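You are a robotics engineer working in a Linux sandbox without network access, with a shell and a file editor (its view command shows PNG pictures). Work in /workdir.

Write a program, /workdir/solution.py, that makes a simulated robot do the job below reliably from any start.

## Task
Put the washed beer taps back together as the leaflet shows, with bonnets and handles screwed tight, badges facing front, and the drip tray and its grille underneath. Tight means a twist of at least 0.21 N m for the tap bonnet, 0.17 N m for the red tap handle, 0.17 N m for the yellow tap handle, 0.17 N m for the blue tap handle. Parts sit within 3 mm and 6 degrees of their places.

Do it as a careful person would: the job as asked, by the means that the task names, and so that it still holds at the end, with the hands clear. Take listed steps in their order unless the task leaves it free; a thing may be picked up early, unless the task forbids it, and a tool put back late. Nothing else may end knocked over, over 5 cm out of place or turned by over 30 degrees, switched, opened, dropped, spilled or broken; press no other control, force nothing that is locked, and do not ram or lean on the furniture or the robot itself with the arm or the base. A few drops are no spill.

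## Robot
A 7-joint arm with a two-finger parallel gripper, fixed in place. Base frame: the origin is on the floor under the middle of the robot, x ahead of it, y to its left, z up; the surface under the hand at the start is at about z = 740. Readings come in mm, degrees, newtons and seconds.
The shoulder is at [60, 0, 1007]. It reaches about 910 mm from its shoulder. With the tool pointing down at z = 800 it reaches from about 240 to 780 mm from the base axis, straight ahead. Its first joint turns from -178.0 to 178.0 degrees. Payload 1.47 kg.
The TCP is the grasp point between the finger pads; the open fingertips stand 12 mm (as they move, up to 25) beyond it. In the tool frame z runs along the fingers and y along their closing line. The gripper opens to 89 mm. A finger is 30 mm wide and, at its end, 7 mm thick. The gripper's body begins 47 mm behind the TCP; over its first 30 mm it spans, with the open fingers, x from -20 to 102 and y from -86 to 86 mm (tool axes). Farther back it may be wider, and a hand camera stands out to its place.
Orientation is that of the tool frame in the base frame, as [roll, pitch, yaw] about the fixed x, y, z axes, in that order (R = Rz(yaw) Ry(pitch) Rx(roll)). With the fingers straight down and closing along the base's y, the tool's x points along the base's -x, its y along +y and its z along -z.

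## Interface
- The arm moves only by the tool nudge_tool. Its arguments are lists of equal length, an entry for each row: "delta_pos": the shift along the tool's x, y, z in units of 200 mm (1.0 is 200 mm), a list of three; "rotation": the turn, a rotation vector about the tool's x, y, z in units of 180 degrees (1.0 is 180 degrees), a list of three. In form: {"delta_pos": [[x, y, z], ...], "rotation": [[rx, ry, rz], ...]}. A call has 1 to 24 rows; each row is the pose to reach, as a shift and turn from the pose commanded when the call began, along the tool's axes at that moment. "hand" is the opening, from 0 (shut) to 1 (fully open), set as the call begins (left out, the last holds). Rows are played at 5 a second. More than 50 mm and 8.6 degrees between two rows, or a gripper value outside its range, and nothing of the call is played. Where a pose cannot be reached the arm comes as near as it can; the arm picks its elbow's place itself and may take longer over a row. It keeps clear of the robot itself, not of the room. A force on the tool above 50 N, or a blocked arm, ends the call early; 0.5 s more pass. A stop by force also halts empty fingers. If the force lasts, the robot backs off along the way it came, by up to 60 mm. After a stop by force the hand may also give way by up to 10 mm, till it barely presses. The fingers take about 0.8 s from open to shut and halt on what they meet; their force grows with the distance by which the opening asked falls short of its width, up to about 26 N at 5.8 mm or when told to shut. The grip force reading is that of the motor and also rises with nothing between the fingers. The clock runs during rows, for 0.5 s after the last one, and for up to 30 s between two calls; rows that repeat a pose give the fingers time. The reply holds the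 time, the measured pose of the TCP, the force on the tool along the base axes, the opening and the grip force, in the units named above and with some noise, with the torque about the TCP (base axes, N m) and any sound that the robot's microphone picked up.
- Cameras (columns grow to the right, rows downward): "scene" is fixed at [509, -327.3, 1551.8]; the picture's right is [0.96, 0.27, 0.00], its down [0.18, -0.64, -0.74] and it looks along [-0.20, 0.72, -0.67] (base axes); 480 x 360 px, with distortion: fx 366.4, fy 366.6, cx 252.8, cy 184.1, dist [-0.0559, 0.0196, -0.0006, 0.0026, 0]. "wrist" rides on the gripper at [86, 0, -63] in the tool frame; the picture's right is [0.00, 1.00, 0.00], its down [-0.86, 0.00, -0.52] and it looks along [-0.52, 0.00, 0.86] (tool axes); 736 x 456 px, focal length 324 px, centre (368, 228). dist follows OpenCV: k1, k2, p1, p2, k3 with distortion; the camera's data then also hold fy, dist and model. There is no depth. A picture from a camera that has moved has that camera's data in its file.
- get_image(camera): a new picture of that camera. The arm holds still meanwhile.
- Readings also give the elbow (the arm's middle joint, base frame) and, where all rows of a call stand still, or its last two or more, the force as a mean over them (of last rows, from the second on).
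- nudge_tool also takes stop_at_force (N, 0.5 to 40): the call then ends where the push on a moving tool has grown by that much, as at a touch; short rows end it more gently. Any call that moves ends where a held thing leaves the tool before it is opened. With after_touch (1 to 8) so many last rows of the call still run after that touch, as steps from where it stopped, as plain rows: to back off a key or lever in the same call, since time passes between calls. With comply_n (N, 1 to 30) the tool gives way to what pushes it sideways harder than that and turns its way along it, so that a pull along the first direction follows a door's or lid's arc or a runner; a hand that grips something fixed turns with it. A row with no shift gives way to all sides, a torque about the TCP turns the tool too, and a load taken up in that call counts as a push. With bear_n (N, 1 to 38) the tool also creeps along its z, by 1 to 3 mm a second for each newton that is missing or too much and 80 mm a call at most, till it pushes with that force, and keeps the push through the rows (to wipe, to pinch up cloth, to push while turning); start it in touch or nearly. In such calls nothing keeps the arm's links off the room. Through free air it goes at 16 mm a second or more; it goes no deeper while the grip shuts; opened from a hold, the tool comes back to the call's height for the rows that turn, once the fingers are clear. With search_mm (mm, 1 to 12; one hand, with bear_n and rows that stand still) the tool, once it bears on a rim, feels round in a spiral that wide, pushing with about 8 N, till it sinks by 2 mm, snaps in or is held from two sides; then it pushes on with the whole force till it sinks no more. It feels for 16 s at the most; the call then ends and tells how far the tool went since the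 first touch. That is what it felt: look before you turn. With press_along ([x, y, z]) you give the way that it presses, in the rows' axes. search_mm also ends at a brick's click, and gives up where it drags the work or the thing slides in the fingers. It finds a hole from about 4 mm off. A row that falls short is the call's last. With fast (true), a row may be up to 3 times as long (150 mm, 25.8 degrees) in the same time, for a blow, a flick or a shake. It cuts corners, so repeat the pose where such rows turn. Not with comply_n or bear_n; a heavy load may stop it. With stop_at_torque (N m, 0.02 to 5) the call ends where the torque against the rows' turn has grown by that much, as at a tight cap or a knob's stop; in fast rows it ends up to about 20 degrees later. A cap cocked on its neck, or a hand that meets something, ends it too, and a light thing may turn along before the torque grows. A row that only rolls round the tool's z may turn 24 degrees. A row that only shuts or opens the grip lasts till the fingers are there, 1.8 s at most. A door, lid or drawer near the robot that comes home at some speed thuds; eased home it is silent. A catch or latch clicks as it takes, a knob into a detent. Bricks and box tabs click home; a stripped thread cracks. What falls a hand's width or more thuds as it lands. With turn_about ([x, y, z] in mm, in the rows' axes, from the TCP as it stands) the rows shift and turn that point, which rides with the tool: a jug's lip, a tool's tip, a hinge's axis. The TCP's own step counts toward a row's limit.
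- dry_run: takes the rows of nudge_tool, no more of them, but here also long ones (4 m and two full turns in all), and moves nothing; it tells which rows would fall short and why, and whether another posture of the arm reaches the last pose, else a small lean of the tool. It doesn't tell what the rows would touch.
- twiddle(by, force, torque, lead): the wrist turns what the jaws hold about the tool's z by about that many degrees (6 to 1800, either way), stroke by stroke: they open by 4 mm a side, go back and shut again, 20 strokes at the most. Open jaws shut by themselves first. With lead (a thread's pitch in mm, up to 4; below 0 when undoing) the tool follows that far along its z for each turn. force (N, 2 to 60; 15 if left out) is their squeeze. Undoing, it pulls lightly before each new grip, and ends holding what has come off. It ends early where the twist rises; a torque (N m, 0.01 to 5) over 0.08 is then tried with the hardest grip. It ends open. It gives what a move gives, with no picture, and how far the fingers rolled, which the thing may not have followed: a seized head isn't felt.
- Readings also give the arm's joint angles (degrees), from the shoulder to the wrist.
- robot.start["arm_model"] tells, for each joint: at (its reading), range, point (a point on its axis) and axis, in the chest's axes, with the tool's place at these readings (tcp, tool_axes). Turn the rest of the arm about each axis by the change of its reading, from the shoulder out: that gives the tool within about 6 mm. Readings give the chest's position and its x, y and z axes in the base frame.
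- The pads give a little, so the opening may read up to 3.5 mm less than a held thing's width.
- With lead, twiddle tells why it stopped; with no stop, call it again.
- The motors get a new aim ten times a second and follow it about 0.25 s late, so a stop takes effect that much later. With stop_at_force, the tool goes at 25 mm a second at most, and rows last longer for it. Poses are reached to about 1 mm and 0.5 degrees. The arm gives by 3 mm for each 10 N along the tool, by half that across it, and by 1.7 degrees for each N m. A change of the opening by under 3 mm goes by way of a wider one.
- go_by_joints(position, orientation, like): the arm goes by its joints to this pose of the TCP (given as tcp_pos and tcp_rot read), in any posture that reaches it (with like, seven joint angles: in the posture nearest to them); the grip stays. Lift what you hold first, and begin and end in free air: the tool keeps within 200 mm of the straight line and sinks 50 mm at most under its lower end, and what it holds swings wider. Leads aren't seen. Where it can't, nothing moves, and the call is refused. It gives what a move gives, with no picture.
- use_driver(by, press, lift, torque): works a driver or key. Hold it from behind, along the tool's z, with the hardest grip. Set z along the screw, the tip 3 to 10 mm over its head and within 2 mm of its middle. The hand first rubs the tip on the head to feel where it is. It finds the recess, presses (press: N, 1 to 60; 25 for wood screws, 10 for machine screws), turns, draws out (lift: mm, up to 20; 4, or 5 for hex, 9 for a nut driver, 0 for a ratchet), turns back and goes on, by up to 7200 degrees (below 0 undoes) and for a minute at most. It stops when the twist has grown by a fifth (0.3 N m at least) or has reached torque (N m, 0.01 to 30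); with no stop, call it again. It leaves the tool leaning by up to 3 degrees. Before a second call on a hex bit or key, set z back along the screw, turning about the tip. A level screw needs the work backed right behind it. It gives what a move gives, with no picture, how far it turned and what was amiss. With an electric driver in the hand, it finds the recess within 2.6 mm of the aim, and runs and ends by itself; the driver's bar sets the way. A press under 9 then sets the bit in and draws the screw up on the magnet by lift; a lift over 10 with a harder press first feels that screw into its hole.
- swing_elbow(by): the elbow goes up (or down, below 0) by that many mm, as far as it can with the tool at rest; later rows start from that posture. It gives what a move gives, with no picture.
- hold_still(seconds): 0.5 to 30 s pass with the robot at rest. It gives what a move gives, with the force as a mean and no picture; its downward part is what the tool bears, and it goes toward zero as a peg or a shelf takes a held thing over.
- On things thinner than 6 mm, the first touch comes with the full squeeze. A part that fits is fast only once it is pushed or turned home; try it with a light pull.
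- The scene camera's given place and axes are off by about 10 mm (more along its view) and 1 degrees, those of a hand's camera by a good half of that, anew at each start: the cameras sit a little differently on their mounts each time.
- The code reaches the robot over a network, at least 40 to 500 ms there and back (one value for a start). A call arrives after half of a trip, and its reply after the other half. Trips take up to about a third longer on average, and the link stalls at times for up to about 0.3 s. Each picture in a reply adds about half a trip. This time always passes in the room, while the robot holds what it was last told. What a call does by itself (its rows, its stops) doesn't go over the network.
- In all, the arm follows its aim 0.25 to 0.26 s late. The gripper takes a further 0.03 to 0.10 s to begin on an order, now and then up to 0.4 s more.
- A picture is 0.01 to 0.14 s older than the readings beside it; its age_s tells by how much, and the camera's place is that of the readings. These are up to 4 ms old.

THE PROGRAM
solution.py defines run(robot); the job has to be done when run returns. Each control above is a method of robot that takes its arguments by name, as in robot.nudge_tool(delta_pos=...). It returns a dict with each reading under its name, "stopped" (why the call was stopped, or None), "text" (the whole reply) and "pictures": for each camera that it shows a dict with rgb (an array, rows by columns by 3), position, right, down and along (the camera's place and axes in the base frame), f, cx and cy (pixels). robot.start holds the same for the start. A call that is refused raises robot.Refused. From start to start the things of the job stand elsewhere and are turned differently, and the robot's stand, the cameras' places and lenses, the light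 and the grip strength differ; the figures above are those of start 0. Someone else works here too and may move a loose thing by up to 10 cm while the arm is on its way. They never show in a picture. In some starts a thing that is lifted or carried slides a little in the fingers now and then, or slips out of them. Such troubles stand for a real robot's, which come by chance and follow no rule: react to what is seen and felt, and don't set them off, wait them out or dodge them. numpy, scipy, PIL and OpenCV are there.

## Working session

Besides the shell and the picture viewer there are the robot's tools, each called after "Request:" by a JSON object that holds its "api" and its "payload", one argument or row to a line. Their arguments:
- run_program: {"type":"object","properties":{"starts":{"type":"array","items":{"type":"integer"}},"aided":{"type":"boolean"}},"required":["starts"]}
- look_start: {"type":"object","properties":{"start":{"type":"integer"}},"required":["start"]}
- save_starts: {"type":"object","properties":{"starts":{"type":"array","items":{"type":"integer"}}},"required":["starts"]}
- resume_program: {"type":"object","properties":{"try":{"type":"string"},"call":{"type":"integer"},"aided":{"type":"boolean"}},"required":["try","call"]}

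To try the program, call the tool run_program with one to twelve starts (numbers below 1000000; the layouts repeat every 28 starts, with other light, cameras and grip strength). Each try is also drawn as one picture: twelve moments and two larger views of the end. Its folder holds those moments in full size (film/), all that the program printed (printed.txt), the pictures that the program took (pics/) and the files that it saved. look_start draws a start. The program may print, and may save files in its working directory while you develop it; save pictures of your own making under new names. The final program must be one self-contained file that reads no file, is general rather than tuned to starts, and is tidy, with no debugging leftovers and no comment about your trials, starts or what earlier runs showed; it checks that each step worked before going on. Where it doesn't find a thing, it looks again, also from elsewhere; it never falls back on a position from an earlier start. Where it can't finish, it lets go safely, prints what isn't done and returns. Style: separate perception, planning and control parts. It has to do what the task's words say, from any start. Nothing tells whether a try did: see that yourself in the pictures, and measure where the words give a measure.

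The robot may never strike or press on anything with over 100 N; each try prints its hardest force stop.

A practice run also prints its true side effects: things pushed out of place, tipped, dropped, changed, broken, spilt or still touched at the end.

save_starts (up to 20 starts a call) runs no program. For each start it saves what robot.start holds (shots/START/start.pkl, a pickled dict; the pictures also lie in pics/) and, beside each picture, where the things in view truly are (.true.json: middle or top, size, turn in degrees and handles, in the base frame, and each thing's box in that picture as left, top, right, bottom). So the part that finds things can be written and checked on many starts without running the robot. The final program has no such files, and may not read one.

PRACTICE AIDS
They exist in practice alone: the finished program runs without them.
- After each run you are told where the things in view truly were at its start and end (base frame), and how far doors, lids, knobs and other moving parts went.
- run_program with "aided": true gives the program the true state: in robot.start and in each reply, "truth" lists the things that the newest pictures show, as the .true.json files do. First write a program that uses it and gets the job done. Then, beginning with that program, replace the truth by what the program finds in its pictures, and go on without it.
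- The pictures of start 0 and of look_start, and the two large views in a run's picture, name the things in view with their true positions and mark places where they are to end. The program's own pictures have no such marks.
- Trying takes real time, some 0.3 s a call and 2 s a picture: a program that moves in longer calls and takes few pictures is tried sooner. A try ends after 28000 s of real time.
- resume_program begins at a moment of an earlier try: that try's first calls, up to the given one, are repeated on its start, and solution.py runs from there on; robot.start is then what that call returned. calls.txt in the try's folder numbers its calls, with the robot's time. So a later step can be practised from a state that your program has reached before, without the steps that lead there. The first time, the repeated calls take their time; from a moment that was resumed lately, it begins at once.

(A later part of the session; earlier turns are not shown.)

```bash
cd /workdir && cat src/50_scene.py src/60_reach.py
```

```text
# ======================================================================================
# Perception: the whole scene
# ======================================================================================

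WORK_X, WORK_Y = (-345.0, 150.0), (-490.0, 350.0)
GOOD_SUPPORT = 0.5
STOCK = ([(kind, "", 3) for kind in RINGS + ("bonnet",)] + [("tray", "", 1), ("grille", "", 1)]
         + [(kind, colour, 1) for kind in ("handle", "badge") for colour in TAP_Y])


class Scene:
    """What is known of the bench."""

    def __init__(self, tower, views):
        self.tower, self.floor = tower, tower.origin[2]
        colours = [wood_colour(view, Plan(tower, WORK_X, WORK_Y, 4.0), 0.3) for view in views]
        self.wood = np.median([colour for colour in colours if colour is not None], axis=0)
        self.leaflet = leaflet_solid(find_leaflet(views, self.wood, tower)[0])
        self.things, self.clutter, self.spots, self.slots = [], [], [], []

    def loose(self, kind, colour=""):
        return [thing for thing in self.things
                if thing.kind == kind and thing.colour in ("", colour) and not thing.fitted_at]

    def missing(self):
        return [f"{colour} {kind}".strip() for kind, colour, count in STOCK
                if sum((thing.kind, thing.colour) == (kind, colour) for thing in self.things) < count]

    def seat(self, kind, tap):
        """Where a part belongs."""
        if kind == "grille":
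            tray = next(thing for thing in self.things if thing.kind == "tray")
            return tray.frame @ Frame.flat(0, 0, SEAT["grille"] - SEAT["tray"])
        x = {"tray": TRAY_X, "badge": 0.0}.get(kind, STUD_X)
        return self.tower @ Frame.flat(x, TAP_Y.get(tap, 0.0), SEAT[kind])

    def solids(self, without=None, at_tap=None):
        """All obstacles but one thing, and but the stud that is being worked on with its parts."""
        things = [thing for thing in self.things
                  if thing is not without and (thing.fitted_at != at_tap or thing.kind == "badge")]
        return (tower_solids(self.tower, at_tap) + [self.leaflet] + self.clutter
                + [solid for thing in things for solid in thing.solids])

    def supposing(self, thing, frame, fitted_at=""):
        """Copies of the scene and of one of its things, with that thing elsewhere."""
        scene, moved = copy(self), replace(thing, frame=frame, fitted_at=fitted_at)
        scene.things = [moved if other is thing else other for other in self.things]
        return scene, moved

    def free_slots(self, badge):
        return [slot for slot in self.slots
                if all(np.linalg.norm(other.frame.origin - slot.origin) > 20 for other in self.things if other is not badge)]

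    def free_spots(self, thing):
        """A few roomy spots on the bench, neither very near to the robot nor far from it."""
        room = Space(self.solids(thing)).distance(self.spots + 3 * UP, 120.0)
        rating = room - 0.25 * np.abs(np.linalg.norm(self.spots[:, :2], axis=1) - 520)
        chosen = []
        for index in np.argsort(-rating):
            if room[index] > HEIGHT[thing.kind] / 2 + 15 and all(np.linalg.norm(self.spots[index] - spot) > 70 for spot in chosen):
                chosen.append(self.spots[index])
        return chosen[:3]

    def spot(self, kinds, views, plan):
        """Loose things of these kinds in some views, the clearest first."""
        found = []
        if set(kinds) & {*RINGS, "bonnet"}:
            found += find_sleeves(views, self.wood, plan)
        if "handle" in kinds:
            found += find_handles(views, self.wood, plan)
        if "badge" in kinds:
            found += find_badges(views, self.wood, plan)
        found += [find_pan(kind, views, plan) for kind in ("tray", "grille") if kind in kinds]
        return [thing for thing, support in sorted(found, key=lambda fit: -fit[1])
                if support > GOOD_SUPPORT and thing.kind in kinds]

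    def take_stock(self, views):
        """Find all that is not fitted yet, and what else stands on the bench."""
        self.things = [thing for thing in self.things if thing.fitted_at]
        kinds = {name.split()[-1] for name in self.missing()}
        for thing in self.spot(kinds, views, Plan(self.tower, WORK_X, WORK_Y, 1.5)):
            if thing.name in self.missing() and all(np.linalg.norm(thing.middle - other.middle) > 15 for other in self.things):
                self.things.append(thing)
        self.clutter, self.spots = find_clutter(views, self.wood, self.tower, self.leaflet, self.things)
        self.slots = self.slots or [thing.frame for thing in self.things if thing.kind == "badge" and not thing.lying]

    def find_again(self, thing, views, span):
        """Bring a loose thing's place up to date; False if the views don't show it within span."""
        free = "xyc" if thing.kind in ("badge", "tray", "grille") else "xy"
        again, support = refined(thing, views, free, (9, 6, 3, 2))
        if support < GOOD_SUPPORT:
            around = Frame(thing.frame.origin * [1, 1, 0] + self.floor * UP, self.tower.axes)
            others = [other for other in self.things if other is not thing]
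            found = [one for one in self.spot({thing.kind}, views, Plan(around, (-span, span), (-span, span), 1.5))
                     if one.name == thing.name and all(np.linalg.norm(one.middle - other.middle) > 10 for other in others)]
            if not found:
                return False
            again = min(found, key=lambda one: np.linalg.norm(one.middle - thing.middle))
        thing.frame = again.frame
        return True


# ======================================================================================
# Planning: what the arm can reach without touching anything
# ======================================================================================

SHOULDER = np.array([60.0, 0.0, 1007.0])
UPPER_ARM, FOREARM, FOREARM_BEND = 297.7, 351.2, 12.75
WRIST_LENGTH, WRIST_OFFSET = 246.8, 76.0
LONGEST_STRETCH, WIDEST_TWIST = 638.0, 155.0
BODY_MIDDLE, BODY_RADIUS, BODY_TOP = (-100.0, 0.0), 228.0, 1150.0
FULL_OPENING = 89.0
AMPLE, OUT_OF_REACH = 40.0, -99.0


@dataclass
class Posture:
    """The arm with its elbow up, for one tool pose; swivel, bend and twist are its last joints."""
    neck: np.ndarray
    wrist: np.ndarray
    forearm: np.ndarray
    stretch: float
    swivel: float
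    bend: float
    twist: float

    @classmethod
    def of(cls, pose):
        axes, sign = pose.axes, -1 if pose.bent_up else 1
        along = axes[:, 2]
        neck = pose.point - WRIST_LENGTH * along
        outward = heading(bearing(neck - SHOULDER))
        for _ in range(6):
            wrist = neck - WRIST_OFFSET * outward
            span = wrist - SHOULDER
            stretch, side = np.sqrt(span @ span), bearing(span)
            cosine = (FOREARM ** 2 + stretch ** 2 - UPPER_ARM ** 2) / (2 * FOREARM * stretch)
            slope = np.arcsin(span[2] / stretch) - np.arccos(min(cosine, 1.0)) - np.radians(FOREARM_BEND)
            forearm = np.cos(slope) * heading(side) + np.sin(slope) * UP
            outward = unit(outward + 2 * sign * unit(forearm - (forearm @ along) * along))
        below = np.sin(slope) * heading(side) - np.cos(slope) * UP
        swivel = bearing([sign * along @ below, sign * along @ heading(side + 90)])
        twist = bearing([outward @ axes[:, 0], -outward @ axes[:, 1]])
        level_twist = azimuth(pose.point) - pose.yaw - 180.0
        return cls(neck, wrist, forearm, stretch, swivel, sign * np.degrees(np.arccos(forearm @ along)),
                   level_twist + wrap(twist - level_twist))

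    @property
    def possible(self):
        clear_of_body = np.linalg.norm(self.wrist[:2] - BODY_MIDDLE) > BODY_RADIUS or self.wrist[2] > BODY_TOP
        return (clear_of_body and 200 < self.stretch < LONGEST_STRETCH and abs(self.twist) < WIDEST_TWIST
                and abs(self.swivel) < 125 and (self.bend > 18 or self.bend < -6))

    @property
    def joints(self):
        return [azimuth(self.wrist), -10.0, 0.0, 100.0, self.swivel, self.bend, self.twist]

    @property
    def balls(self):
        centres = [(self.neck + self.wrist) / 2] + [self.wrist - back * self.forearm for back in range(0, 250, 60)]
        return np.column_stack([centres, np.full(len(centres), 62.0)])


def azimuth(point):
    return bearing(point - SHOULDER)


def unwound(pose):
    """The same pose, with the whole turns of its yaw that suit the last joint's range."""
    middle = azimuth(pose.point) - 180.0
    return replace(pose, yaw=middle + wrap(pose.yaw - middle))


@lru_cache(maxsize=None)
def hand_balls(opening):
    """The fingers and the rest of the hand in the tool's frame, each with a margin."""
    tip, gap = fingertip_depth(opening), opening / 2
    fingers, rest = [], []
    for side in (-1, 1):
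        fingers += [Solid.block((-15.5, 15.5), (side * gap, side * (gap + 7)), (tip - 16, tip)).balls(7),
                    Solid.block((-16, 16), (side * gap, side * (gap + 14)), (tip - 48, tip - 15)).balls(7)]
        rest.append(Solid.block((-15, 15), (side * (gap - 8), side * (gap + 42)), (-70, tip - 52)).balls(15))
    rest += [Solid.block((-20, 20), (-50, 50), (-90, -47)).balls(20), Solid.block((-37, 37), (-50, 50), (-160, -80)).balls(37),
             Solid.block((-56, -26), (-17, 17), (-116, -80)).balls(15), Solid.block((70, 102), (-13, 13), (-94, -62)).balls(13),
             Solid.block((30, 80), (-13, 13), (-115, -80)).balls(13), Solid.rod((0, 0, -140), (0, 0, -300), 43).balls(43)]
    return np.vstack(fingers) + [0, 0, 0, 1.0], np.vstack(rest) + [0, 0, 0, 5.0]


class Room:
    """Tells how clear the hand, what it holds and the forearm are of the bench and of some solids."""

    def __init__(self, solids, floor, opening, load=()):
        self.space, self.floor = Space(solids), floor
        fingers, rest = hand_balls(round(opening))
        self.low = np.vstack([fingers] + [solid.balls(13) for solid in load])
        self.hand = np.vstack([self.low, rest])

    def clearance(self, *poses, strict=True):
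        """The least clearance at these poses. The fingers and their load may touch the bench."""
        balls = []
        for pose in poses:
            posture = Posture.of(pose)
            if strict and not posture.possible:
                return OUT_OF_REACH
            balls.append(np.vstack([np.column_stack([pose.frame.outer(self.hand[:, :3]), self.hand[:, 3]]), posture.balls]))
        balls = np.array(balls)
        least = min(AMPLE, (balls[:, len(self.low):, 2] - balls[:, len(self.low):, 3]).min() - self.floor)
        for group in np.split(balls, [len(self.low), len(self.hand)], axis=1):
            distances = self.space.distance(group[..., :3], AMPLE + group[..., 3].max())
            least = min(least, (distances - group[..., 3]).min())
        return float(least)

    def allows(self, start, end, least):
        """Whether the straight way between two poses keeps this clearance."""
        turn = abs(end.yaw - start.yaw) + 2 * np.hypot(end.pitch - start.pitch, end.roll - start.roll)
        count = int(np.linalg.norm(end.point - start.point) / 14 + turn / 8) + 1
        poses = [start.towards(end, (i + 1) / (count + 1)) for i in range(count)]
        stride = count // 4 + 1
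        strict = Posture.of(start).possible
        return all(self.clearance(*poses[first::stride], strict=strict) >= least for first in range(stride))

    def perches(self, pose):
        """Poses above and behind a pose, from which it may be approached."""
        inward = -heading(azimuth(pose.point))
        heights = [pose.point[2]] + [z for z in self.floor + np.array([170, 270, 380, 460]) if z > pose.point[2] + 20]
        near = [pose.at_height(z).shifted(pull * inward) for z in heights for pull in (0, 70, 160)][1:]
        if abs(pose.pitch) > 15:
            away = -heading(bearing(pose.axes[:, 2]))
            near += [pose.shifted(back * away + pull * inward + rise * UP)
                     for back in (35, 90, 170) for pull in (0, 0.35 * back, 0.8 * back) for rise in (0, 0.4 * back, back)]
        return near

    def way_out(self, pose):
        """Small steps from a cramped pose to a roomy one, or None."""
        inward, across = -heading(azimuth(pose.point)), heading(azimuth(pose.point) + 90)
        least = min(2.0, self.clearance(pose, strict=False) - 1.0)

        def at(cell):
            back, side, rise, turn, lean = cell
            return replace(pose.shifted(12.0 * (back * inward + side * across + rise * UP)),
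                           yaw=pose.yaw + 6.0 * turn, pitch=pose.pitch + 4.0 * lean)

        origin, steps = (0,) * 5, np.vstack([np.eye(5, dtype=int), -np.eye(5, dtype=int)])
        paths, queue = {origin: [origin]}, [(0.0, origin)]
        while queue and len(paths) < 12000:
            _, cell = heappop(queue)
            for onward in (tuple(cell + step) for step in steps if tuple(cell + step) not in paths):
                gap = self.clearance(at(onward))
                paths[onward] = paths[cell] + [onward]
                if gap > 30.0:
                    return [at(passed) for passed in paths[onward]]
                if gap >= least:
                    heappush(queue, (0.4 * len(paths[onward]) - gap - 0.8 * onward[0], onward))
        return None

    def route(self, start, goal):
        """Waypoints of a way to the goal, or None."""
        way = self.open_route(start, goal)
        if way is None:
            ways_out = [[end] if self.clearance(end, strict=False) > 30.0 else self.way_out(end) or [end] for end in (start, goal)]
            way = self.open_route(ways_out[0][-1], ways_out[1][-1])
            way = way and ways_out[0][1:] + way + ways_out[1][-2::-1]
        return way

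    def open_route(self, start, goal):
        """Waypoints of a short way over a few perches, as clear as can be had, or None."""
        hub = SHOULDER * [1, 1, 0] + (self.floor + 430) * UP
        hubs = [replace(start.towards(goal, share), point=hub + 380 * heading(azimuth(start.towards(goal, share).point)))
                for share in (0.0, 0.5, 1.0)]
        nodes = [start, goal] + self.perches(start) + self.perches(goal) + hubs
        gaps = np.array([self.clearance(node, strict=index > 1) for index, node in enumerate(nodes)])
        places = np.array([[*node.point, 1.5 * node.yaw, 2 * node.pitch] for node in nodes])
        for least in (30.0, 14.0, 5.0, 1.0):
            usable = (gaps >= least) | (np.arange(len(nodes)) < 2)
            costs = np.where(np.outer(usable, usable), np.linalg.norm(places[:, None] - places, axis=-1) + 40, 0)
            for end in (0, 1):
                costs[end] = costs[:, end] = costs[end] ** (1.0 if gaps[end] >= least else 1.3)
            checked = set()
            while True:
                length, before = dijkstra(costs, indices=0, return_predecessors=True)
                if np.isinf(length[1]):
                    break
                path = [1]
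                while path[0]:
                    path.insert(0, before[path[0]])
                for a, b in [leg for leg in zip(path, path[1:]) if leg not in checked]:
                    needed = min(least, gaps[a] - 1.5, gaps[b] - 1.5)
                    if not self.allows(nodes[a], nodes[b], needed):
                        costs[a, b] = costs[b, a] = 0
                        break
                    checked.add((a, b))
                else:
                    return [nodes[index] for index in path[1:]]
        return None
```

```bash
cd /workdir && cat src/65_grips.py src/70_arm.py
```

```text
# ======================================================================================
# Planning: how to hold the things
# ======================================================================================

WIDTH = {"washer": 19.0, "seal": 19.0, "collar": 19.0, "bonnet": 30.0, "handle": 25.0, "badge": 58.0,
         "tray": TRAY_WALL, "grille": 2 * FIN_HALF[1]}
PLAY = {"washer": 12.0, "seal": 12.0, "collar": 12.0, "bonnet": 12.0, "handle": 14.0, "badge": 10.0,
        "tray": 20.0, "grille": 18.0}
HOVER = {"washer": 24.0, "seal": 24.0, "collar": 24.0, "bonnet": 34.0, "handle": 36.0, "badge": 55.0,
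         "tray": 38.0, "grille": 32.0}
PITCHES = {"ring": (0, -10, -20, -30, -40, -48, -54, -58, -62), "bonnet": (0, -8, -16, -24, -34, -45, -55, -62),
           "handle": (0, -8, -16, -24, -32, -40, -50), "badge": (-30, -20, -40, -10, -50, -60), "tray": (0,),
           "grille": (-55, -50, -60)}
TURNING_PITCHES = (-62, -55, -45, -30, 0, 12, 20, 28, 36)
SCREWED = ("bonnet", "handle")
PAD_HALF, TIP_LIFT, TRAY_STAGE = 15.0, 1.5, 28.0


@dataclass
class Grip:
    """Where the tool shuts on a thing, how wide and from how high it comes, and what speaks against it."""
    pose: Pose
    opening: float
    hover: float
    cost: float = 0.0


def pinch(point, yaw, pitch, width, along=0.0):
    """The pose with a point between the fingertips' edges, so far along them from their middles."""
    axes = Pose(point, yaw, pitch).axes
    return unwound(Pose(point - fingertip_depth(width) * axes[:, 2] - along * axes[:, 0], yaw, pitch))


def faces_robot(frame):
    """Whether a frame's -x side is the one that is nearer to the robot."""
    return abs(wrap(frame.yaw - azimuth(frame.origin))) < 90


def ring_grips(thing, pitch, cramped):
    width, opening, hover = WIDTH[thing.kind], WIDTH[thing.kind] + PLAY[thing.kind], HOVER[thing.kind]
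    slope = np.radians(max(abs(pitch), 0.1))
    from_corner = np.clip(1.6 / np.tan(slope) - 0.9, 0.0, PAD_HALF)
    ways = [(TIP_LIFT, from_corner - PAD_HALF, opening, 0.0)]
    if cramped:
        ways = [(TIP_LIFT, from_corner - PAD_HALF, width + 7, 1.5),
                (PLATE_TOP + TIP_LIFT, from_corner - PAD_HALF, opening - 3, 14.0 - HEIGHT[thing.kind])]
        ways += [(TIP_LIFT, along, opening - 3, 1.0) for along in (-10.0, 10.0) if pitch == 0]
    return [Grip(pinch(thing.frame.outer((lift + from_corner * np.sin(slope)) * UP), yaw, pitch, width, along),
                 wide, hover - 10 * cramped, cost)
            for lift, along, wide, cost in ways for yaw in range(0, 360, 5 if cramped else 10)]


def knob_grips(thing, pitch, cramped):
    """For a handle that stands, or a bonnet on either of its ends."""
    kind, width = thing.kind, WIDTH[thing.kind]
    height = {"bonnet": max(12.0, 5.0 + PAD_HALF * np.sin(np.radians(abs(pitch)))), "handle": 62.0}[kind]
    point = thing.middle + (height - HEIGHT[kind] / 2) * UP
    return [Grip(pinch(point, yaw, pitch, width), width + PLAY[kind] - 5 * cramped, HOVER[kind] - 10 * cramped, 1.5 * cramped)
            for yaw in range(0, 360, 10)]


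def badge_grips(thing, pitch, cramped):
    """Across the disc, from the side of its face; if cramped, also along a slanted diameter."""
    level = pinch(np.zeros(3), 180, pitch, WIDTH["badge"])
    level = level.shifted(7.0 * level.axes[:, 2]).frame
    return [Grip(unwound(Pose.of(thing.frame @ Frame(BADGE_CENTRE * UP, turn_by([slant, 0, 0])) @ level, 0.0)),
                 WIDTH["badge"] + PLAY["badge"], HOVER["badge"] - 25 * cramped, 0.05 * abs(slant) + 0.02 * abs(pitch + 30))
            for slant in (range(-40, 41, 10) if cramped else [0])]


def pan_grips(thing, pitch, cramped):
    """The tray by its front wall, the grille by one of its fins."""
    kind, frame, width = thing.kind, thing.frame, WIDTH[thing.kind]
    opening = width + PLAY[kind] - 10 * cramped
    if not faces_robot(frame):
        frame = frame @ Frame.flat(0, 0, 0, 180)
    if kind == "tray":
        wall = frame.outer((TRAY_WALL / 2 - TRAY_HALF[0], 0, 8.0))
        return [Grip(pinch(wall, frame.yaw + turn, pitch, width), opening, HOVER[kind]) for turn in (-90, 90)]
    corners = [frame.outer((-6, y, GRILLE_TOP + TIP_LIFT)) for y in (-FIN_Y, FIN_Y)]
    return [Grip(replace(pinch(corner, frame.yaw - 180, pitch, width, -PAD_HALF), bent_up=True), opening, HOVER[kind])
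            for corner in corners]


def lying_grips(thing, pitch, cramped):
    """Across a thing that lies on its side, leaning along it, with the pads' low corners beside it."""
    kind, width = thing.kind, WIDTH[thing.kind]
    spot = thing.frame.outer({"handle": 64.0, "badge": BADGE_CENTRE}.get(kind, HEIGHT[kind] / 2) * UP)
    rise = {"handle": 11.5, "badge": BADGE_HALF}.get(kind, width / 2) - TIP_LIFT
    slope, side = np.radians(max(abs(pitch), 0.1)), np.copysign(1.0, pitch)
    ahead, behind = min(rise / np.tan(slope), 2 * PAD_HALF * np.cos(slope)), rise * np.tan(slope)
    ways = [(0.0, 0.0)] + [(lift, 0.4 * lift) for lift in (3.5, 7.0) if cramped and lift < rise - 1]
    return [Grip(pinch(spot + (lift - rise) * UP - side * (ahead - behind) / 2 * heading(yaw), yaw, pitch, width, side * PAD_HALF),
                 width + 14 - 7 * cramped, rise + width / 2 + 14 - 8 * cramped, cost + 1.5 * cramped)
            for yaw in bearing(thing.axis) + np.array([0, 180]) for lift, cost in ways]


def grips(thing, pitch, cramped=False):
    """Ways to hold a thing with this pitch; if cramped, ways that need less room."""
    if thing.lying:
        return lying_grips(thing, pitch, cramped)
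    kinds = {"bonnet": knob_grips, "handle": knob_grips, "badge": badge_grips, "tray": pan_grips, "grille": pan_grips}
    return kinds.get(thing.kind, ring_grips)(thing, pitch, cramped)


# ======================================================================================
# Planning: how to bring the things to their seats
# ======================================================================================

YAW_STEP, LONGEST_STROKE, SHORTEST_STROKE = 10, 180, 50
ENOUGH, STEEPEST = 7.0, 80.0


@dataclass
class Placing:
    """A tool pose with the part on its seat, and how far it can be screwed from there."""
    pose: Pose
    score: float
    stroke: float = 0.0


def seating(seat, held, bent_up=False):
    """The tool pose that puts a held thing on a seat."""
    return unwound(Pose.of(seat @ held.inverse(), 0.0, bent_up))


def entry_height(kind):
    """How far over its seat a part is brought before it is lowered."""
    return {"badge": 24.0, "tray": 20.0, "grille": 18.0}.get(kind, STUD_TOP + 8.0 - SEAT[kind])


def plan_placing(scene, thing, tap, pose):
    """The best way to seat a thing that the tool holds from this pose, or None."""
    kind, held, seat = thing.kind, pose.frame.inverse() @ thing.frame, scene.seat(thing.kind, tap)
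    room = Room(scene.solids(thing, None if kind == "badge" else tap), scene.floor, WIDTH[kind] + PLAY[kind] / 2)
    if (seat @ held.inverse()).axes[2, 2] > -np.cos(np.radians(STEEPEST)):
        return None

    def clearance(seated):
        return min(ENOUGH, room.clearance(*(seated.raised(share * entry_height(kind)) for share in (0, 0.5, 1))))

    if kind in ("badge", "tray", "grille"):
        flip = 180.0 * (kind != "badge" and not faces_robot(thing.frame))
        seat = seat @ Frame.flat(-TRAY_STAGE * (kind == "tray"), 0, 0, flip)
        options = [Placing(seated, clearance(seated)) for seated in (seating(seat, held, bent) for bent in (pose.bent_up, True))]
        return next((option for option in options if option.score > -1.5), None)

    middle = seating(seat, held)
    middle = middle.turned_about(seat.origin, azimuth(seat.origin) - 180 - middle.yaw)
    poses = [middle.turned_about(seat.origin, turn) for turn in range(170, -171, -YAW_STEP)]
    gaps = np.array([clearance(seated) for seated in poses])
    options = []
    for first, seated in enumerate(poses):
        if gaps[first] > 0.5:
            options.append(Placing(seated, gaps[first] - 0.004 * abs(seated.yaw - pose.yaw) - 6.0 * (kind in SCREWED)))
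        for stroke in range(SHORTEST_STROKE, LONGEST_STROKE + 1, YAW_STEP) if kind in SCREWED else ():
            swept = gaps[first:first + stroke // YAW_STEP + 1]
            if len(swept) > stroke // YAW_STEP and swept.min() > 1.0:
                off_middle = abs(seated.yaw - stroke / 2 - middle.yaw)
                options.append(Placing(seated, swept.min() / 2 + 0.025 * stroke - 0.002 * off_middle, stroke))
    return max(options, key=lambda option: option.score, default=None)


def lean_cost(thing, pitch):
    if thing.lying or thing.kind in ("badge", "grille"):
        return 0.0
    return (0.12 if thing.kind in SCREWED else 0.06) * abs(pitch)


def free_grips(scene, thing, pitch, cramped):
    """The grips with this pitch that nothing is in the way of, the best first."""
    solids, found = scene.solids(thing), []
    room = lru_cache(lambda opening: Room(solids, scene.floor, opening))
    for grip in grips(thing, pitch, cramped):
        gap = room(grip.opening).clearance(*(grip.pose.raised(share * grip.hover) for share in (0, 0.5, 1.1)))
        if gap > 0.3:
            posture = Posture.of(grip.pose)
            strain = 0.004 * abs(posture.twist + 60) + 0.1 * max(posture.stretch - 620, 0)
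            found.append(replace(grip, cost=grip.cost + max(ENOUGH - gap, 0) + strain + lean_cost(thing, pitch)))
    return sorted(found, key=lambda grip: grip.cost)


def plan_transfer(scene, thing, tap):
    """The best grip for taking a loose thing straight to its seat, or None."""
    kind, best = thing.kind, None
    for cramped in (False, True):
        for pitch in TURNING_PITCHES if thing.lying else PITCHES["ring" if kind in RINGS else kind]:
            if best and best.cost < lean_cost(thing, pitch) + 1.0 + 4.0 * cramped:
                break
            alike = not thing.lying and kind in RINGS + SCREWED
            for grip in free_grips(scene, thing, pitch, cramped)[:1 if alike else None]:
                placing = plan_placing(scene, thing, tap, grip.pose)
                if placing:
                    grip.cost += max(ENOUGH - placing.score, 0) / 2 + 3.0 * (placing.pose.bent_up != grip.pose.bent_up)
                    best = grip if best is None or grip.cost < best.cost else best
    return best


def plan_strokes(scene, thing, tap):
    """The best way to take hold of a part that is on its thread and turn it, or None."""
    options = []
    for pitch in PITCHES[thing.kind][:5]:
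        placing = plan_placing(scene, thing, tap, grips(thing, pitch)[0].pose)
        if placing and placing.stroke:
            options.append(replace(placing, score=placing.score - 1.5 * lean_cost(thing, pitch)))
    return max(options, key=lambda option: option.score, default=None)


def plan_badges(scene):
    """The order of the badges in which they are least in each other's way."""
    @lru_cache
    def cost(colour, before):
        supposed = scene
        for other in before:
            for badge in supposed.loose("badge", other):
                supposed, _ = supposed.supposing(badge, scene.seat("badge", other), other)
        grip = next((plan_transfer(supposed, badge, colour) for badge in supposed.loose("badge", colour)), None)
        return grip.cost if grip else 100.0

    return min(permutations(TAP_Y), key=lambda order: sum(cost(colour, frozenset(order[:i])) ** 2 for i, colour in enumerate(order)))


def stopovers(scene, thing, pose):
    """Tool poses at which a thing that is held from this pose rests on the bench or in its rack."""
    held = pose.frame.inverse() @ thing.frame
    tilt = np.degrees(np.arctan2(held.axes[0, 2], -held.axes[2, 2]))
    if thing.kind == "badge":
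        yield from (seating(slot @ Frame.flat(0, 0, 0, flip), held) for slot in scene.free_slots(thing) for flip in (0, 180))
    balls = np.vstack([solid.balls(2.0) for solid in thing.body])
    for spot, quarter, yaw in product(scene.free_spots(thing), (0, 1, -1, 2, -2), range(0, 360, 30)):
        tool = Pose(np.zeros(3), azimuth(spot) - 180 + wrap(yaw), tilt + 90 * quarter)
        rest = replace(thing, frame=tool.frame @ held)
        stable = {"badge": rest.lying, "handle": rest.axis[2] > -0.5, "bonnet": True}.get(thing.kind, not rest.lying)
        if stable and -64 < tool.pitch < 45:
            lowest = np.min(rest.frame.outer(balls[:, :3])[:, 2] - balls[:, 3])
            yield unwound(tool.shifted(spot - rest.middle * [1, 1, 0] - lowest * UP))


def plan_stopover(scene, thing, tap, pose):
    """Where to set a held thing down, and what it then costs to take it to its seat; or None."""
    held, options = pose.frame.inverse() @ thing.frame, []
    room = Room(scene.solids(thing), scene.floor, WIDTH[thing.kind] + 8)
    for rest in stopovers(scene, thing, pose):
        gap = room.clearance(*(rest.raised(rise) for rise in (0.5, 20, 40)))
        if gap > 0.5:
            grip = plan_transfer(*scene.supposing(thing, rest.frame @ held), tap)
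            options.append((rest, max(ENOUGH - gap, 0) + (grip.cost if grip else 50.0)))
            if options[-1][1] < 9.0 or sum(cost < 50 for _, cost in options) > 3 or len(options) > 40:
                break
    return min(options, key=lambda option: option[1], default=None)


def plan_detour(scene, thing, tap):
    """A grip for moving or turning a thing that can't be taken straight to its seat, or None."""
    options = []
    for cramped, pitch in product((False, True), TURNING_PITCHES):
        for grip in free_grips(scene, thing, pitch, cramped)[:2 if thing.lying else 1]:
            stopover = plan_stopover(scene, thing, tap, grip.pose)
            options += [replace(grip, cost=grip.cost + stopover[1])] if stopover else []
        if any(grip.cost < 18.0 for grip in options):
            break
    return min(options, key=lambda grip: grip.cost, default=None)


# ======================================================================================
# Control: the arm
# ======================================================================================

ROW_SHIFT, ROW_TURN, ROW_ROLL, MOST_ROWS = 48.0, 8.2, 22.0, 24


class Trouble(Exception):
    """A step did not go as it should."""


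class Slipped(Trouble):
    """What the hand held is no longer in it."""


class Arm:
    """Moves the tool through poses in the base frame and takes pictures."""

    def __init__(self, robot):
        self.robot = robot
        self.mount = Mount()
        self.reading = robot.start
        self.aim = Pose.of(self.tool, 0.0)

    @property
    def tool(self):
        axes = Rotation.from_euler("xyz", self.reading["tcp_rot"], degrees=True).as_matrix()
        return Frame(np.array(self.reading["tcp_pos"], float), axes)

    @property
    def pose(self):
        return Pose.of(self.tool, self.aim.yaw, self.aim.bent_up)

    @property
    def opening(self):
        return float(self.reading["opening"])

    @property
    def force(self):
        return np.array(self.reading["force"], float)

    def play(self, poses, opening=None, **options):
        """Run one call through these poses; True if it got to their end."""
        start = self.aim.frame
        rows = [start.inverse() @ pose.frame for pose in poses]
        if opening is not None:
            options["hand"] = float(np.clip(opening / FULL_OPENING, 0.0, 1.0))
        reply = self.robot.nudge_tool(delta_pos=[(row.origin / 200).tolist() for row in rows],
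                                      rotation=[(turn_vector(row.axes) / 180).tolist() for row in rows],
                                      **options)
        self.reading, self.aim = reply, poses[-1]
        done = not reply["stopped"] and "out of reach" not in reply["text"]
        return self.check(done and "bear_n" not in options)

    def check(self, arrived):
        """Take note of where a call has left the tool, and of whether its load is still there."""
        if not arrived:
            self.aim = self.pose
        if "left the tool" in (self.reading["stopped"] or ""):
            raise Slipped("it slipped out of the fingers")
        return arrived

    def rows_to(self, start, end, step):
        """Poses on the straight way between two poses, with a soft start and end."""
        shift = np.linalg.norm(end.point - start.point)
        lean = np.hypot(end.pitch - start.pitch, end.roll - start.roll)
        turn = abs(end.yaw - start.yaw)
        upright = max(abs(start.pitch), abs(start.roll), lean, shift) < 0.01
        length = max(shift / step, turn / ROW_ROLL if upright else (turn + lean) / ROW_TURN)
        ease = [0.3, 0.65] if length > 1.5 and step > 15 else []
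        steps = np.array(ease + [1.0] * max(1, int(np.ceil(length - 2 * sum(ease)))) + ease[::-1])
        return [start.towards(end, share) for share in np.cumsum(steps) / steps.sum()]

    def go(self, *waypoints, step=ROW_SHIFT, rest=1, opening=None, **options):
        """Go straight from waypoint to waypoint; True if nothing stopped the tool."""
        rows = []
        for waypoint in waypoints:
            rows += self.rows_to(rows[-1] if rows else self.aim, waypoint, step)
        rows += [waypoints[-1]] * rest
        while rows:
            count = sum(1 for _ in takewhile(lambda row: abs(row.yaw - self.aim.yaw) < 170, rows[:MOST_ROWS]))
            if not self.play(rows[:count], opening, **options):
                return False
            rows, opening = rows[count:], None
        return True

    def move(self, *waypoints, **options):
        """Like go, for ways that ought to be free."""
        if not self.go(*waypoints, **options):
            miss = np.linalg.norm(self.pose.point - waypoints[-1].point)
            if self.reading["stopped"] or miss > 4.0:
                raise Trouble(f"a move ended {miss:.0f} mm short: {self.reading['stopped'] or 'out of reach'}")

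    def true_up(self):
        """In free air, take out any lasting offset between the aim and the measured pose."""
        target, misses = self.aim, []
        for rise in (8.0, 4.0, 0.0):
            self.move(target.raised(rise), step=3.0)
            misses.append(self.pose.point - self.aim.point)
        note(self, f"true up {np.array(misses).tolist()}")
        self.aim = replace(self.pose, point=target.point + np.mean(misses, axis=0))
        self.move(target, step=3.0)

    def set_opening(self, opening):
        self.play([self.aim] * 2, opening)
        return self.opening

    def raise_elbow(self):
        """Bring the elbow back over the line from the shoulder to the wrist, if it has strayed."""
        side = heading(azimuth(Posture.of(self.aim).wrist) + 90)
        if abs((np.array(self.reading["elbow"]) - SHOULDER) @ side) > 45:
            self.reading = self.robot.swing_elbow(by=150)

    def jump(self, pose):
        """Go by the joints to a pose in free air."""
        angles = Rotation.from_matrix(pose.axes).as_euler("xyz", degrees=True)
        self.reading = self.robot.go_by_joints(position=pose.point.tolist(), orientation=angles.tolist(),
                                               like=[float(angle) for angle in Posture.of(pose).joints])
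        self.aim = pose
        self.check(not self.reading["stopped"])
        self.true_up()

    def look(self):
        picture = self.robot.get_image(camera="wrist")["pictures"]["wrist"]
        return View(picture, self.tool, self.opening, self.mount)
```

```bash
cd /workdir && cat src/75_hand.py src/80_fitting.py src/90_run.py; echo ------; cat dev/trace.py dev/short.py dev/brief.sh
```

```text
# ======================================================================================
# Control: looking round, fetching and carrying
# ======================================================================================

# Tool poses in the tower's frame (point, yaw, pitch) from which the whole work place is seen.
SURVEY = [((-215, 30, 330), -30, 22), ((-270, 220, 330), -25, 10), ((-290, 290, 290), -5, 0),
          ((-230, -190, 330), -50, 0), ((-230, -260, 330), -130, -10), ((-60, -290, 310), -180, -28),
          ((-15, 0, 375), -180, -27), ((-150, 230, 320), -180, -20), ((-250, 130, 330), -270, 0),
          ((-110, -190, 330), -265, 22)]


def within_reach(pose):
    """The pose, turned and drawn in as far as the arm needs."""
    for _ in range(40):
        posture = Posture.of(pose)
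        if abs(posture.twist) > WIDEST_TWIST - 8:
            pose = replace(pose, yaw=pose.yaw + 4 * np.sign(posture.twist))
        elif posture.stretch > LONGEST_STRETCH - 14:
            pose = pose.shifted(-10 * heading(azimuth(pose.point)))
    return pose


def survey_poses(tower):
    return [within_reach(Pose(tower.outer(point), tower.yaw + yaw, pitch)) for point, yaw, pitch in SURVEY]


def first_survey(arm):
    """Find the tower from high up, look at the bench from all round it, and build the scene."""
    views, sightings = [], []
    for side in (20, 60, -25, 0, 40, -50):
        pose = Pose(SHOULDER * [1, 1, 0] + 340 * heading(side) + (NOMINAL_BENCH_Z + 430) * UP, side - 40.0)
        (arm.move if views else arm.jump)(pose)
        views.append(arm.look())
        sightings.append(find_tower(views[-1]))
        if sightings[-1][1] > 0.75:
            break
    rough, score = max(sightings, key=lambda sighting: sighting[1])
    if score < 0.55:
        raise Trouble("the tower is nowhere to be seen")
    sweep = len(views)
    for pose in survey_poses(rough):
        arm.move(pose, rest=2)
        views.append(arm.look())
    calibrate(arm.mount, views)
    tower, support = refine_tower(views[sweep:], rough)
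    if support < GOOD_SUPPORT:
        raise Trouble("the tower's place could not be measured")
    scene = Scene(tower, views[sweep:])
    scene.take_stock(views[sweep:])
    return scene


class Hand:
    """Goes about the scene without touching it, takes things up and sets them down."""

    def __init__(self, arm, scene):
        self.arm, self.scene = arm, scene
        self.thing, self.held = None, None

    def room(self, opening):
        load = [solid.within(self.held) for solid in self.thing.body] if self.thing else []
        return Room(self.scene.solids(self.thing), self.scene.floor, opening, load)

    def travel(self, goal, opening=None):
        arm = self.arm
        if goal.bent_up != arm.aim.bent_up:
            tower = self.scene.tower
            spot = tower.outer((-90, np.copysign(290, tower.inner(goal.point)[1] - 150), 280))
            switch = within_reach(unwound(Pose(spot, azimuth(spot) - 180, -15.0)))
            postures = [switch, replace(switch, pitch=-80.0, bent_up=True)]
            self.travel(postures[arm.aim.bent_up], opening)
            arm.jump(postures[goal.bent_up])
        way = self.room(max(arm.opening, opening or 0.0)).route(arm.aim, goal)
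        if way is None:
            raise Trouble("there is no clear way")
        if len(way) > 1 and not self.thing:
            arm.move(way[0], opening=opening, rest=0)
            arm.raise_elbow()
            way, opening = way[1:], None
        arm.move(*way, opening=opening)
        arm.raise_elbow()
        if self.thing and arm.opening < WIDTH[self.thing.kind] - 4:
            raise Slipped("it slipped out of the fingers")

    def look_from(self, poses):
        """Pictures from these poses, each raised as far as is needed to be well clear."""
        views, room = [], self.room(FULL_OPENING)
        for pose in poses:
            raised = (within_reach(pose.raised(rise)) for rise in range(0, 200, 20))
            clear = next((higher for higher in raised if room.clearance(higher) > 15), None)
            if clear:
                self.travel(clear, FULL_OPENING if self.room(FULL_OPENING).clearance(self.arm.aim, strict=False) > 2 else None)
                if self.arm.opening < FULL_OPENING - 5:
                    self.arm.set_opening(FULL_OPENING)
                views.append(self.arm.look())
        return views

    def look_around(self, point):
        """Pictures of a spot from three sides."""
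        back = azimuth(point) - 180
        above = point + 170 * UP
        return self.look_from([Pose(above - 20 * heading(back + turn), back + turn, -12.0) for turn in (70, 0, -70)])

    def take_stock(self):
        self.scene.take_stock(self.look_from(survey_poses(self.scene.tower)))

    def choose(self, things, tap):
        """Of some things, the one that is easiest to get, and its grip."""
        for plan in (plan_transfer, plan_detour):
            options = [(thing, plan(self.scene, thing, tap)) for thing in things]
            options = [(thing, grip) for thing, grip in options if grip]
            if options:
                return min(options, key=lambda option: option[1].cost)
        raise Trouble("it is out of reach" if things else "it is nowhere to be seen")

    def fetch(self, kind, tap):
        """Take up a part of this kind, after a last look at it from close by."""
        arm, scene = self.arm, self.scene
        thing, grip = self.choose(scene.loose(kind, tap), tap)
        for _ in range(6):
            self.travel(grip.pose.raised(grip.hover), grip.opening)
            before = thing.frame
            if not (scene.find_again(thing, [arm.look()], 40) or scene.find_again(thing, self.look_around(thing.middle), 140)):
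                raise Trouble("it is no longer where it was")
            change = thing.frame @ before.inverse()
            note(arm, f"shift {thing.frame.origin - before.origin} turn {turn_vector(change.axes)}")
            if np.linalg.norm(thing.frame.origin - before.origin) < 3.0 and np.linalg.norm(turn_vector(change.axes)) < 5.0:
                if np.linalg.norm(arm.aim.point - grip.pose.point) < grip.hover + 5:
                    pose = Pose.of(change @ grip.pose.frame, grip.pose.yaw, grip.pose.bent_up)
                    return self.grasp(thing, replace(grip, pose=pose))
            thing, grip = self.choose([thing], tap)
        raise Trouble("it does not keep still")

    def grasp(self, thing, grip):
        arm, pose = self.arm, grip.pose
        arm.go(pose.raised(grip.hover - 3), pose.raised(3.0), pose, step=5.0, stop_at_force=5)
        note(arm, f"miss {arm.pose.point - pose.point}")
        if arm.pose.point[2] - pose.point[2] > 3.0:
            raise Trouble("the fingers met something on their way down to it")
        if abs(arm.set_opening(0.0) - WIDTH[thing.kind] + 0.5) > 2.2:
            raise Trouble(f"the fingers shut to {arm.opening:.1f} mm on it")
        self.thing, self.held = thing, pose.frame.inverse() @ thing.frame
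        self.held.origin[[0, 2]] += (pose.point - arm.pose.point) @ pose.axes[:, [0, 2]]
        if not arm.go(pose.raised(1.1 * grip.hover), step=10.0, stop_at_force=12, rest=0):
            raise Trouble("it does not come free")

    def lower(self, rest, force, below=3.0):
        """Lower the load till it rests; returns how high over the given pose the tool then is."""
        arm, slow = self.arm, rest.raised(5.0)
        if arm.aim.point[2] < slow.point[2] + 3 or arm.go(slow, step=5.0, stop_at_force=force, rest=0):
            arm.go(rest.raised(-below), step=2.0, stop_at_force=force)
        return arm.pose.point[2] - rest.point[2]

    def release(self, play):
        thing, self.thing = self.thing, None
        thing.frame = self.arm.tool @ self.held
        self.arm.set_opening(WIDTH[thing.kind] + play)

    def set_down(self, tap):
        """Set the load down where it is easy to take up again."""
        arm, thing = self.arm, self.thing
        thing.frame = arm.tool @ self.held
        stopover = plan_stopover(self.scene, thing, tap, arm.pose)
        if stopover is None:
            raise Trouble("there is no room to set it down")
        self.travel(stopover[0].raised(35))
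        self.lower(stopover[0], 5)
        self.release(8)
        arm.move(arm.aim.raised(45), step=15.0)


# ======================================================================================
# Control: fitting the parts
# ======================================================================================

THREAD_PITCH, THREAD_LENGTH = 1.5, 4.5
TIGHT = {"bonnet": 0.21, "handle": 0.17}
SNUG = 0.12


class Fitter:
    """Puts the part that the hand holds in its place, and checks that it is there."""

    def __init__(self, hand, tap):
        self.hand, self.arm, self.scene = hand, hand.arm, hand.scene
        self.thing, self.kind, self.tap = hand.thing, hand.thing.kind, tap
        self.seat = self.scene.seat(self.kind, tap)
        self.turned = 0.0

    def fit(self):
        """False if the part can't be seated the way it is held."""
        self.thing.frame = self.arm.tool @ self.hand.held
        placing = plan_placing(self.scene, self.thing, self.tap, self.arm.pose)
        if placing is None:
            return False
        self.hand.travel(placing.pose.raised(entry_height(self.kind)))
        steps = {"badge": self.plug, "bonnet": self.screw, "handle": self.screw, "tray": self.slide_in, "grille": self.lay_in}
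        steps.get(self.kind, self.slip_on)(placing)
        self.thing.fitted_at = self.tap
        return True

    def feel_in(self, seated, slack):
        """Lower the part, and feel for the way wherever it catches more than slack over its seat."""
        arm, height = self.arm, self.hand.lower(seated, 8)
        for _ in range(3):
            if height < slack:
                break
            note(arm, f"catches at {height:.1f} off {arm.pose.point - seated.point}")
            arm.look()
            arm.play([arm.aim] * 3, bear_n=8, search_mm=5, press_along=(-UP @ arm.aim.axes).tolist())
            note(arm, f"searched {arm.pose.point - seated.point} " + arm.reading["text"][:360].replace("\n", " "))
            seated = arm.aim.at_height(seated.point[2])
            height = self.hand.lower(seated, 8)
        note(arm, f"{self.thing.name} rests at {height:.1f} off {(arm.pose.point - seated.point)[:2]}")
        if height >= slack:
            raise Trouble("it does not go in")
        return height

    def inspect(self, free):
        """Measure in pictures where the part sits."""
        found, support = refined(replace(self.thing, frame=self.seat), [self.arm.look()], free)
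        miss = self.seat.inverse() @ found.frame
        note(self.arm, f"inspect {self.thing.name} {miss.origin} {turn_vector(miss.axes)} support {support:.2f}")
        self.thing.frame = self.seat
        return found.frame

    def withdraw(self, rise):
        self.arm.move(self.arm.aim.raised(rise), step=20.0)

    def slip_on(self, placing):
        self.feel_in(placing.pose, STUD_TOP - SEAT[self.kind] - 8.0)
        self.hand.release(7)
        self.withdraw(entry_height(self.kind) + 8)
        self.inspect("z")

    def plug(self, placing):
        self.feel_in(placing.pose, 4.0)
        self.hand.release(6)
        self.withdraw(55)
        self.inspect("zb")

    def stroke(self, angle, step, **options):
        """Shut the fingers and turn the part clockwise by up to an angle; True if it went all the way."""
        arm, start = self.arm, self.arm.aim
        turns = np.linspace(0, angle, int(np.ceil(angle / step)) + 1)
        rows = [start.turned_about(self.seat.origin, -turn).raised(-THREAD_PITCH * turn / 360) for turn in turns]
        free = arm.play(rows[:1] + rows, 0.0, fast=abs(start.pitch) > 0.1, **options)
        note(arm, f"{self.turned:.0f} + {start.yaw - arm.aim.yaw:.0f} pitch {arm.aim.pitch:.0f}")
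        self.turned += start.yaw - arm.aim.yaw
        if abs(arm.opening - WIDTH[self.kind]) > 3.0:
            raise Trouble("it is not on its thread")
        return free

    def next_stroke(self, strokes, angle, step, **options):
        """Open the fingers, turn them back, and make a stroke."""
        arm = self.arm
        start = strokes.pose.raised(max(THREAD_LENGTH - THREAD_PITCH * self.turned / 360, 0.0))
        back = start.yaw - arm.aim.yaw
        shares = np.linspace(1, 0, int(abs(back) / 21) + 2)[1:]
        rows = [start.turned_about(self.seat.origin, -back * share) for share in shares]
        arm.play([arm.aim] + rows, WIDTH[self.kind] + 8, fast=True)
        return self.stroke(min(angle, strokes.stroke), step, **options)

    def screw(self, placing):
        arm, kind = self.arm, self.kind
        self.feel_in(placing.pose.raised(THREAD_LENGTH), 4.0)
        if placing.stroke:
            self.stroke(placing.stroke, 15.0, stop_at_torque=SNUG)
        self.hand.release(8)
        self.thing.frame = self.seat
        strokes = plan_strokes(self.scene, self.thing, self.tap)
        if abs(strokes.pose.pitch - arm.aim.pitch) > 1.5:
            self.withdraw(entry_height(kind))
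            self.hand.travel(strokes.pose.raised(entry_height(kind) + THREAD_LENGTH))
            arm.move(strokes.pose.raised(THREAD_LENGTH), step=15.0)
        while self.turned < 1800:
            if not self.next_stroke(strokes, LONGEST_STROKE, 17.0, stop_at_torque=SNUG):
                spy(arm, kind)
                if not self.next_stroke(strokes, 88, 22.0, stop_at_torque=TIGHT[kind] + 0.03):
                    break
        spy(arm, kind)
        self.next_stroke(strokes, 66, 22.0)
        arm.set_opening(WIDTH[kind] + 8)
        self.withdraw(entry_height(kind) + 15)
        self.inspect("z")
        spy(arm, kind, False)

    def slide_in(self, placing):
        arm, tower = self.arm, self.scene.tower
        height = self.hand.lower(placing.pose, 5)
        note(arm, f"tray rests at {height:.1f}")
        self.hand.release(13)
        self.withdraw(30)
        behind = TRAY_X - TRAY_HALF[0] - TRAY_STAGE - 20
        pusher = unwound(Pose(tower.outer((behind, 0, 12 + fingertip_depth(0))), tower.yaw - 90, 0.0, 15.0))
        self.hand.travel(pusher.raised(35), 0.0)
        arm.move(pusher, step=15.0)
        arm.go(pusher.shifted(55 * tower.axes[:, 0]), step=4.0, stop_at_force=8)
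        note(arm, f"pushed {tower.inner(arm.pose.point)}")
        arm.move(pusher, pusher.raised(35), step=15.0)
        self.thing.frame = self.inspect("xyc")

    def lay_in(self, placing):
        height = self.hand.lower(placing.pose, 4, below=8.0)
        note(self.arm, f"grille rests at {height:.1f} off {self.arm.pose.point - placing.pose.point}")
        self.hand.release(9)
        self.arm.move(self.arm.aim.raised(20), self.arm.aim.raised(30).shifted(-80 * self.scene.tower.axes[:, 0]), step=15.0)
        self.inspect("xyc")


# ======================================================================================
# The job
# ======================================================================================

LOWER_PARTS = ("washer", "seal", "bonnet", "collar")
AFTER_BADGES = ([(kind, "blue") for kind in LOWER_PARTS + ("handle",)]
                + [(kind, tap) for tap in ("yellow", "red") for kind in LOWER_PARTS]
                + [("handle", "yellow"), ("handle", "red"), ("tray", "holder"), ("grille", "holder")])


def do_step(hand, kind, tap):
    for attempt in range(3):
        try:
            hand.fetch(kind, tap)
            if Fitter(hand, tap).fit():
                return True
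            hand.set_down(tap)
        except Trouble as trouble:
            note(hand.arm, f"TROUBLE {trouble} at {hand.scene.tower.inner(hand.arm.pose.point)}")
            hand.arm.look()
            if str(trouble) in ("it is nowhere to be seen", "it is out of reach"):
                return False
            if hand.thing and not isinstance(trouble, Slipped):
                hand.arm.move(hand.arm.aim.raised(30))
                hand.set_down(tap)
                continue
            hand.thing = None
            hand.arm.set_opening(hand.arm.opening + 8)
            hand.arm.move(hand.arm.aim.raised(30))
            hand.take_stock()
    return False


def run(robot):
    arm = Arm(robot)
    scene = first_survey(arm)
    hand = Hand(arm, scene)
    for kind, tap in ([("badge", tap) for tap in plan_badges(scene)] + AFTER_BADGES)[PICK]:
        if not do_step(hand, kind, tap):
            print("not done:", kind, tap)
------


# ---- dev tracing ----
import pickle,time,traceback,sys,builtins
LOG=[]; TAG=['']; SC=[None]; PICK=slice(None); OUT=open('log.txt','w',buffering=1)
def print(*a,**k): builtins.print(*a,file=OUT)
np.set_printoptions(precision=1,suppress=True,linewidth=200)
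def _look(self):
    r=self.robot.get_image(camera='wrist'); p=r['pictures']['wrist']
    q=dict(p); q['rgb']=cv2.imencode('.png',p['rgb'])[1]
    h=HAND[0]
    LOG.append(dict(pic=q,o=self.tool.origin,a=self.tool.axes,opening=self.opening,q=self.reading['joint angles'],truth=r.get('truth'),tag=TAG[0],t=self.reading['time_s'],
        held=h and h.thing and (h.thing.kind,h.held.origin.copy(),h.held.axes.copy())))
    self.truth=r.get('truth')
    if h and h.thing and self.truth:
        th=h.thing; mid=(self.tool@h.held).outer(HEIGHT[th.kind]/2*UP)
        c=[t for t in self.truth if np.linalg.norm(t['centre']-mid)<25 and th.kind in t['name']]
        if c: t=min(c,key=lambda t:np.linalg.norm(t['centre']-mid)); print('   in hand off',(t['centre']-mid)@self.tool.axes,'tilt',t['tilt'])
    return View(p,self.tool,self.opening,self.mount)
Arm.look=_look
HAND=[None]
def spy(arm,kind,look=True):
    if look: arm.look()
    c=[t for t in arm.truth or [] if kind in t['name'] and np.linalg.norm((t['centre']-arm.pose.point)[:2])<25 and t['centre'][2]>900]
    print('      spy',[(t['centre'],t['yaw'],t['tilt']) for t in c])
def note(arm,text):
    r=arm.reading
    print(f"   [{len(LOG)}] {r['time_s']:.0f}s",text,'F',r['force'],'Tz',r['ft_torque'][2],'w',r['opening'],r['grasp_force'],(r['stopped'] or '')[8:40])
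_play=Arm.play
def play(self,*a,**k):
    try: return _play(self,*a,**k)
    finally:
        for l in self.reading['text'].split('\n'):
            if 'heard' in l.lower() or 'out of reach' in l: print('      SOUND',f"{self.reading['time_s']:.0f}s",l[:200])
Arm.play=play
_fetch=Hand.fetch
def fetch(self,kind,tap):
    TAG[0]=f'{kind} {tap}'; HAND[0]=self; SC[0]=self.scene; print(kind,tap,f"cpu {time.process_time():.0f}"); _fetch(self,kind,tap)
    a=self.arm; note(a,f"holds {self.scene.tower.inner(self.thing.middle)} axis {self.thing.axis} yaw {a.aim.yaw-self.scene.tower.yaw:.0f} pitch {a.aim.pitch:.0f} q {np.round(a.reading['joint angles']).astype(int)}")
Hand.fetch=fetch
_first=first_survey
def first_survey(arm):
    s=_first(arm); SC[0]=s; print('tower',s.tower.origin,round(s.tower.yaw,2),'mount',arm.mount.error,'missing',s.missing()); return s
_run=run
def run(robot):
    global ARM
    _init=Arm.__init__
    def init(self,robot):
        global ARM; _init(self,robot); ARM=self
    Arm.__init__=init
    try: _run(robot); note(ARM,'END')
    except Exception: print(traceback.format_exc(limit=-4)); note(ARM,'CRASH'); ARM.look()
    finally:
        s=SC[0]
        pickle.dump(dict(log=LOG,error=ARM.mount.error,tower=s and (s.tower.origin,s.tower.axes),wood=s and s.wood),open('trace.pkl','wb'))
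PICK=np.array([0,5,6,7,18,19])
_ls=list
class _L(list):
    def __getitem__(s,k): return [list.__getitem__(s,i) for i in k]
    def __radd__(s,o): return _L(list(o)+list(s))
AFTER_BADGES=_L(AFTER_BADGES)
#!/bin/bash
# brief.sh RUN START [pattern to drop]
grep -v -E "s [0-9]+ \+ 1[5-8][0-9] pitch.*[0-9] $|true up|s shift|s miss" runs/$1_start$2/log.txt | sed -E 's/ +/ /g; s/ F \[[^]]*\]//; s/ in row [0-9]+: the//; s/force on the tool/F/; s/ Tz -?0.0[0-9]?//' | cut -c1-${3:-170}
```

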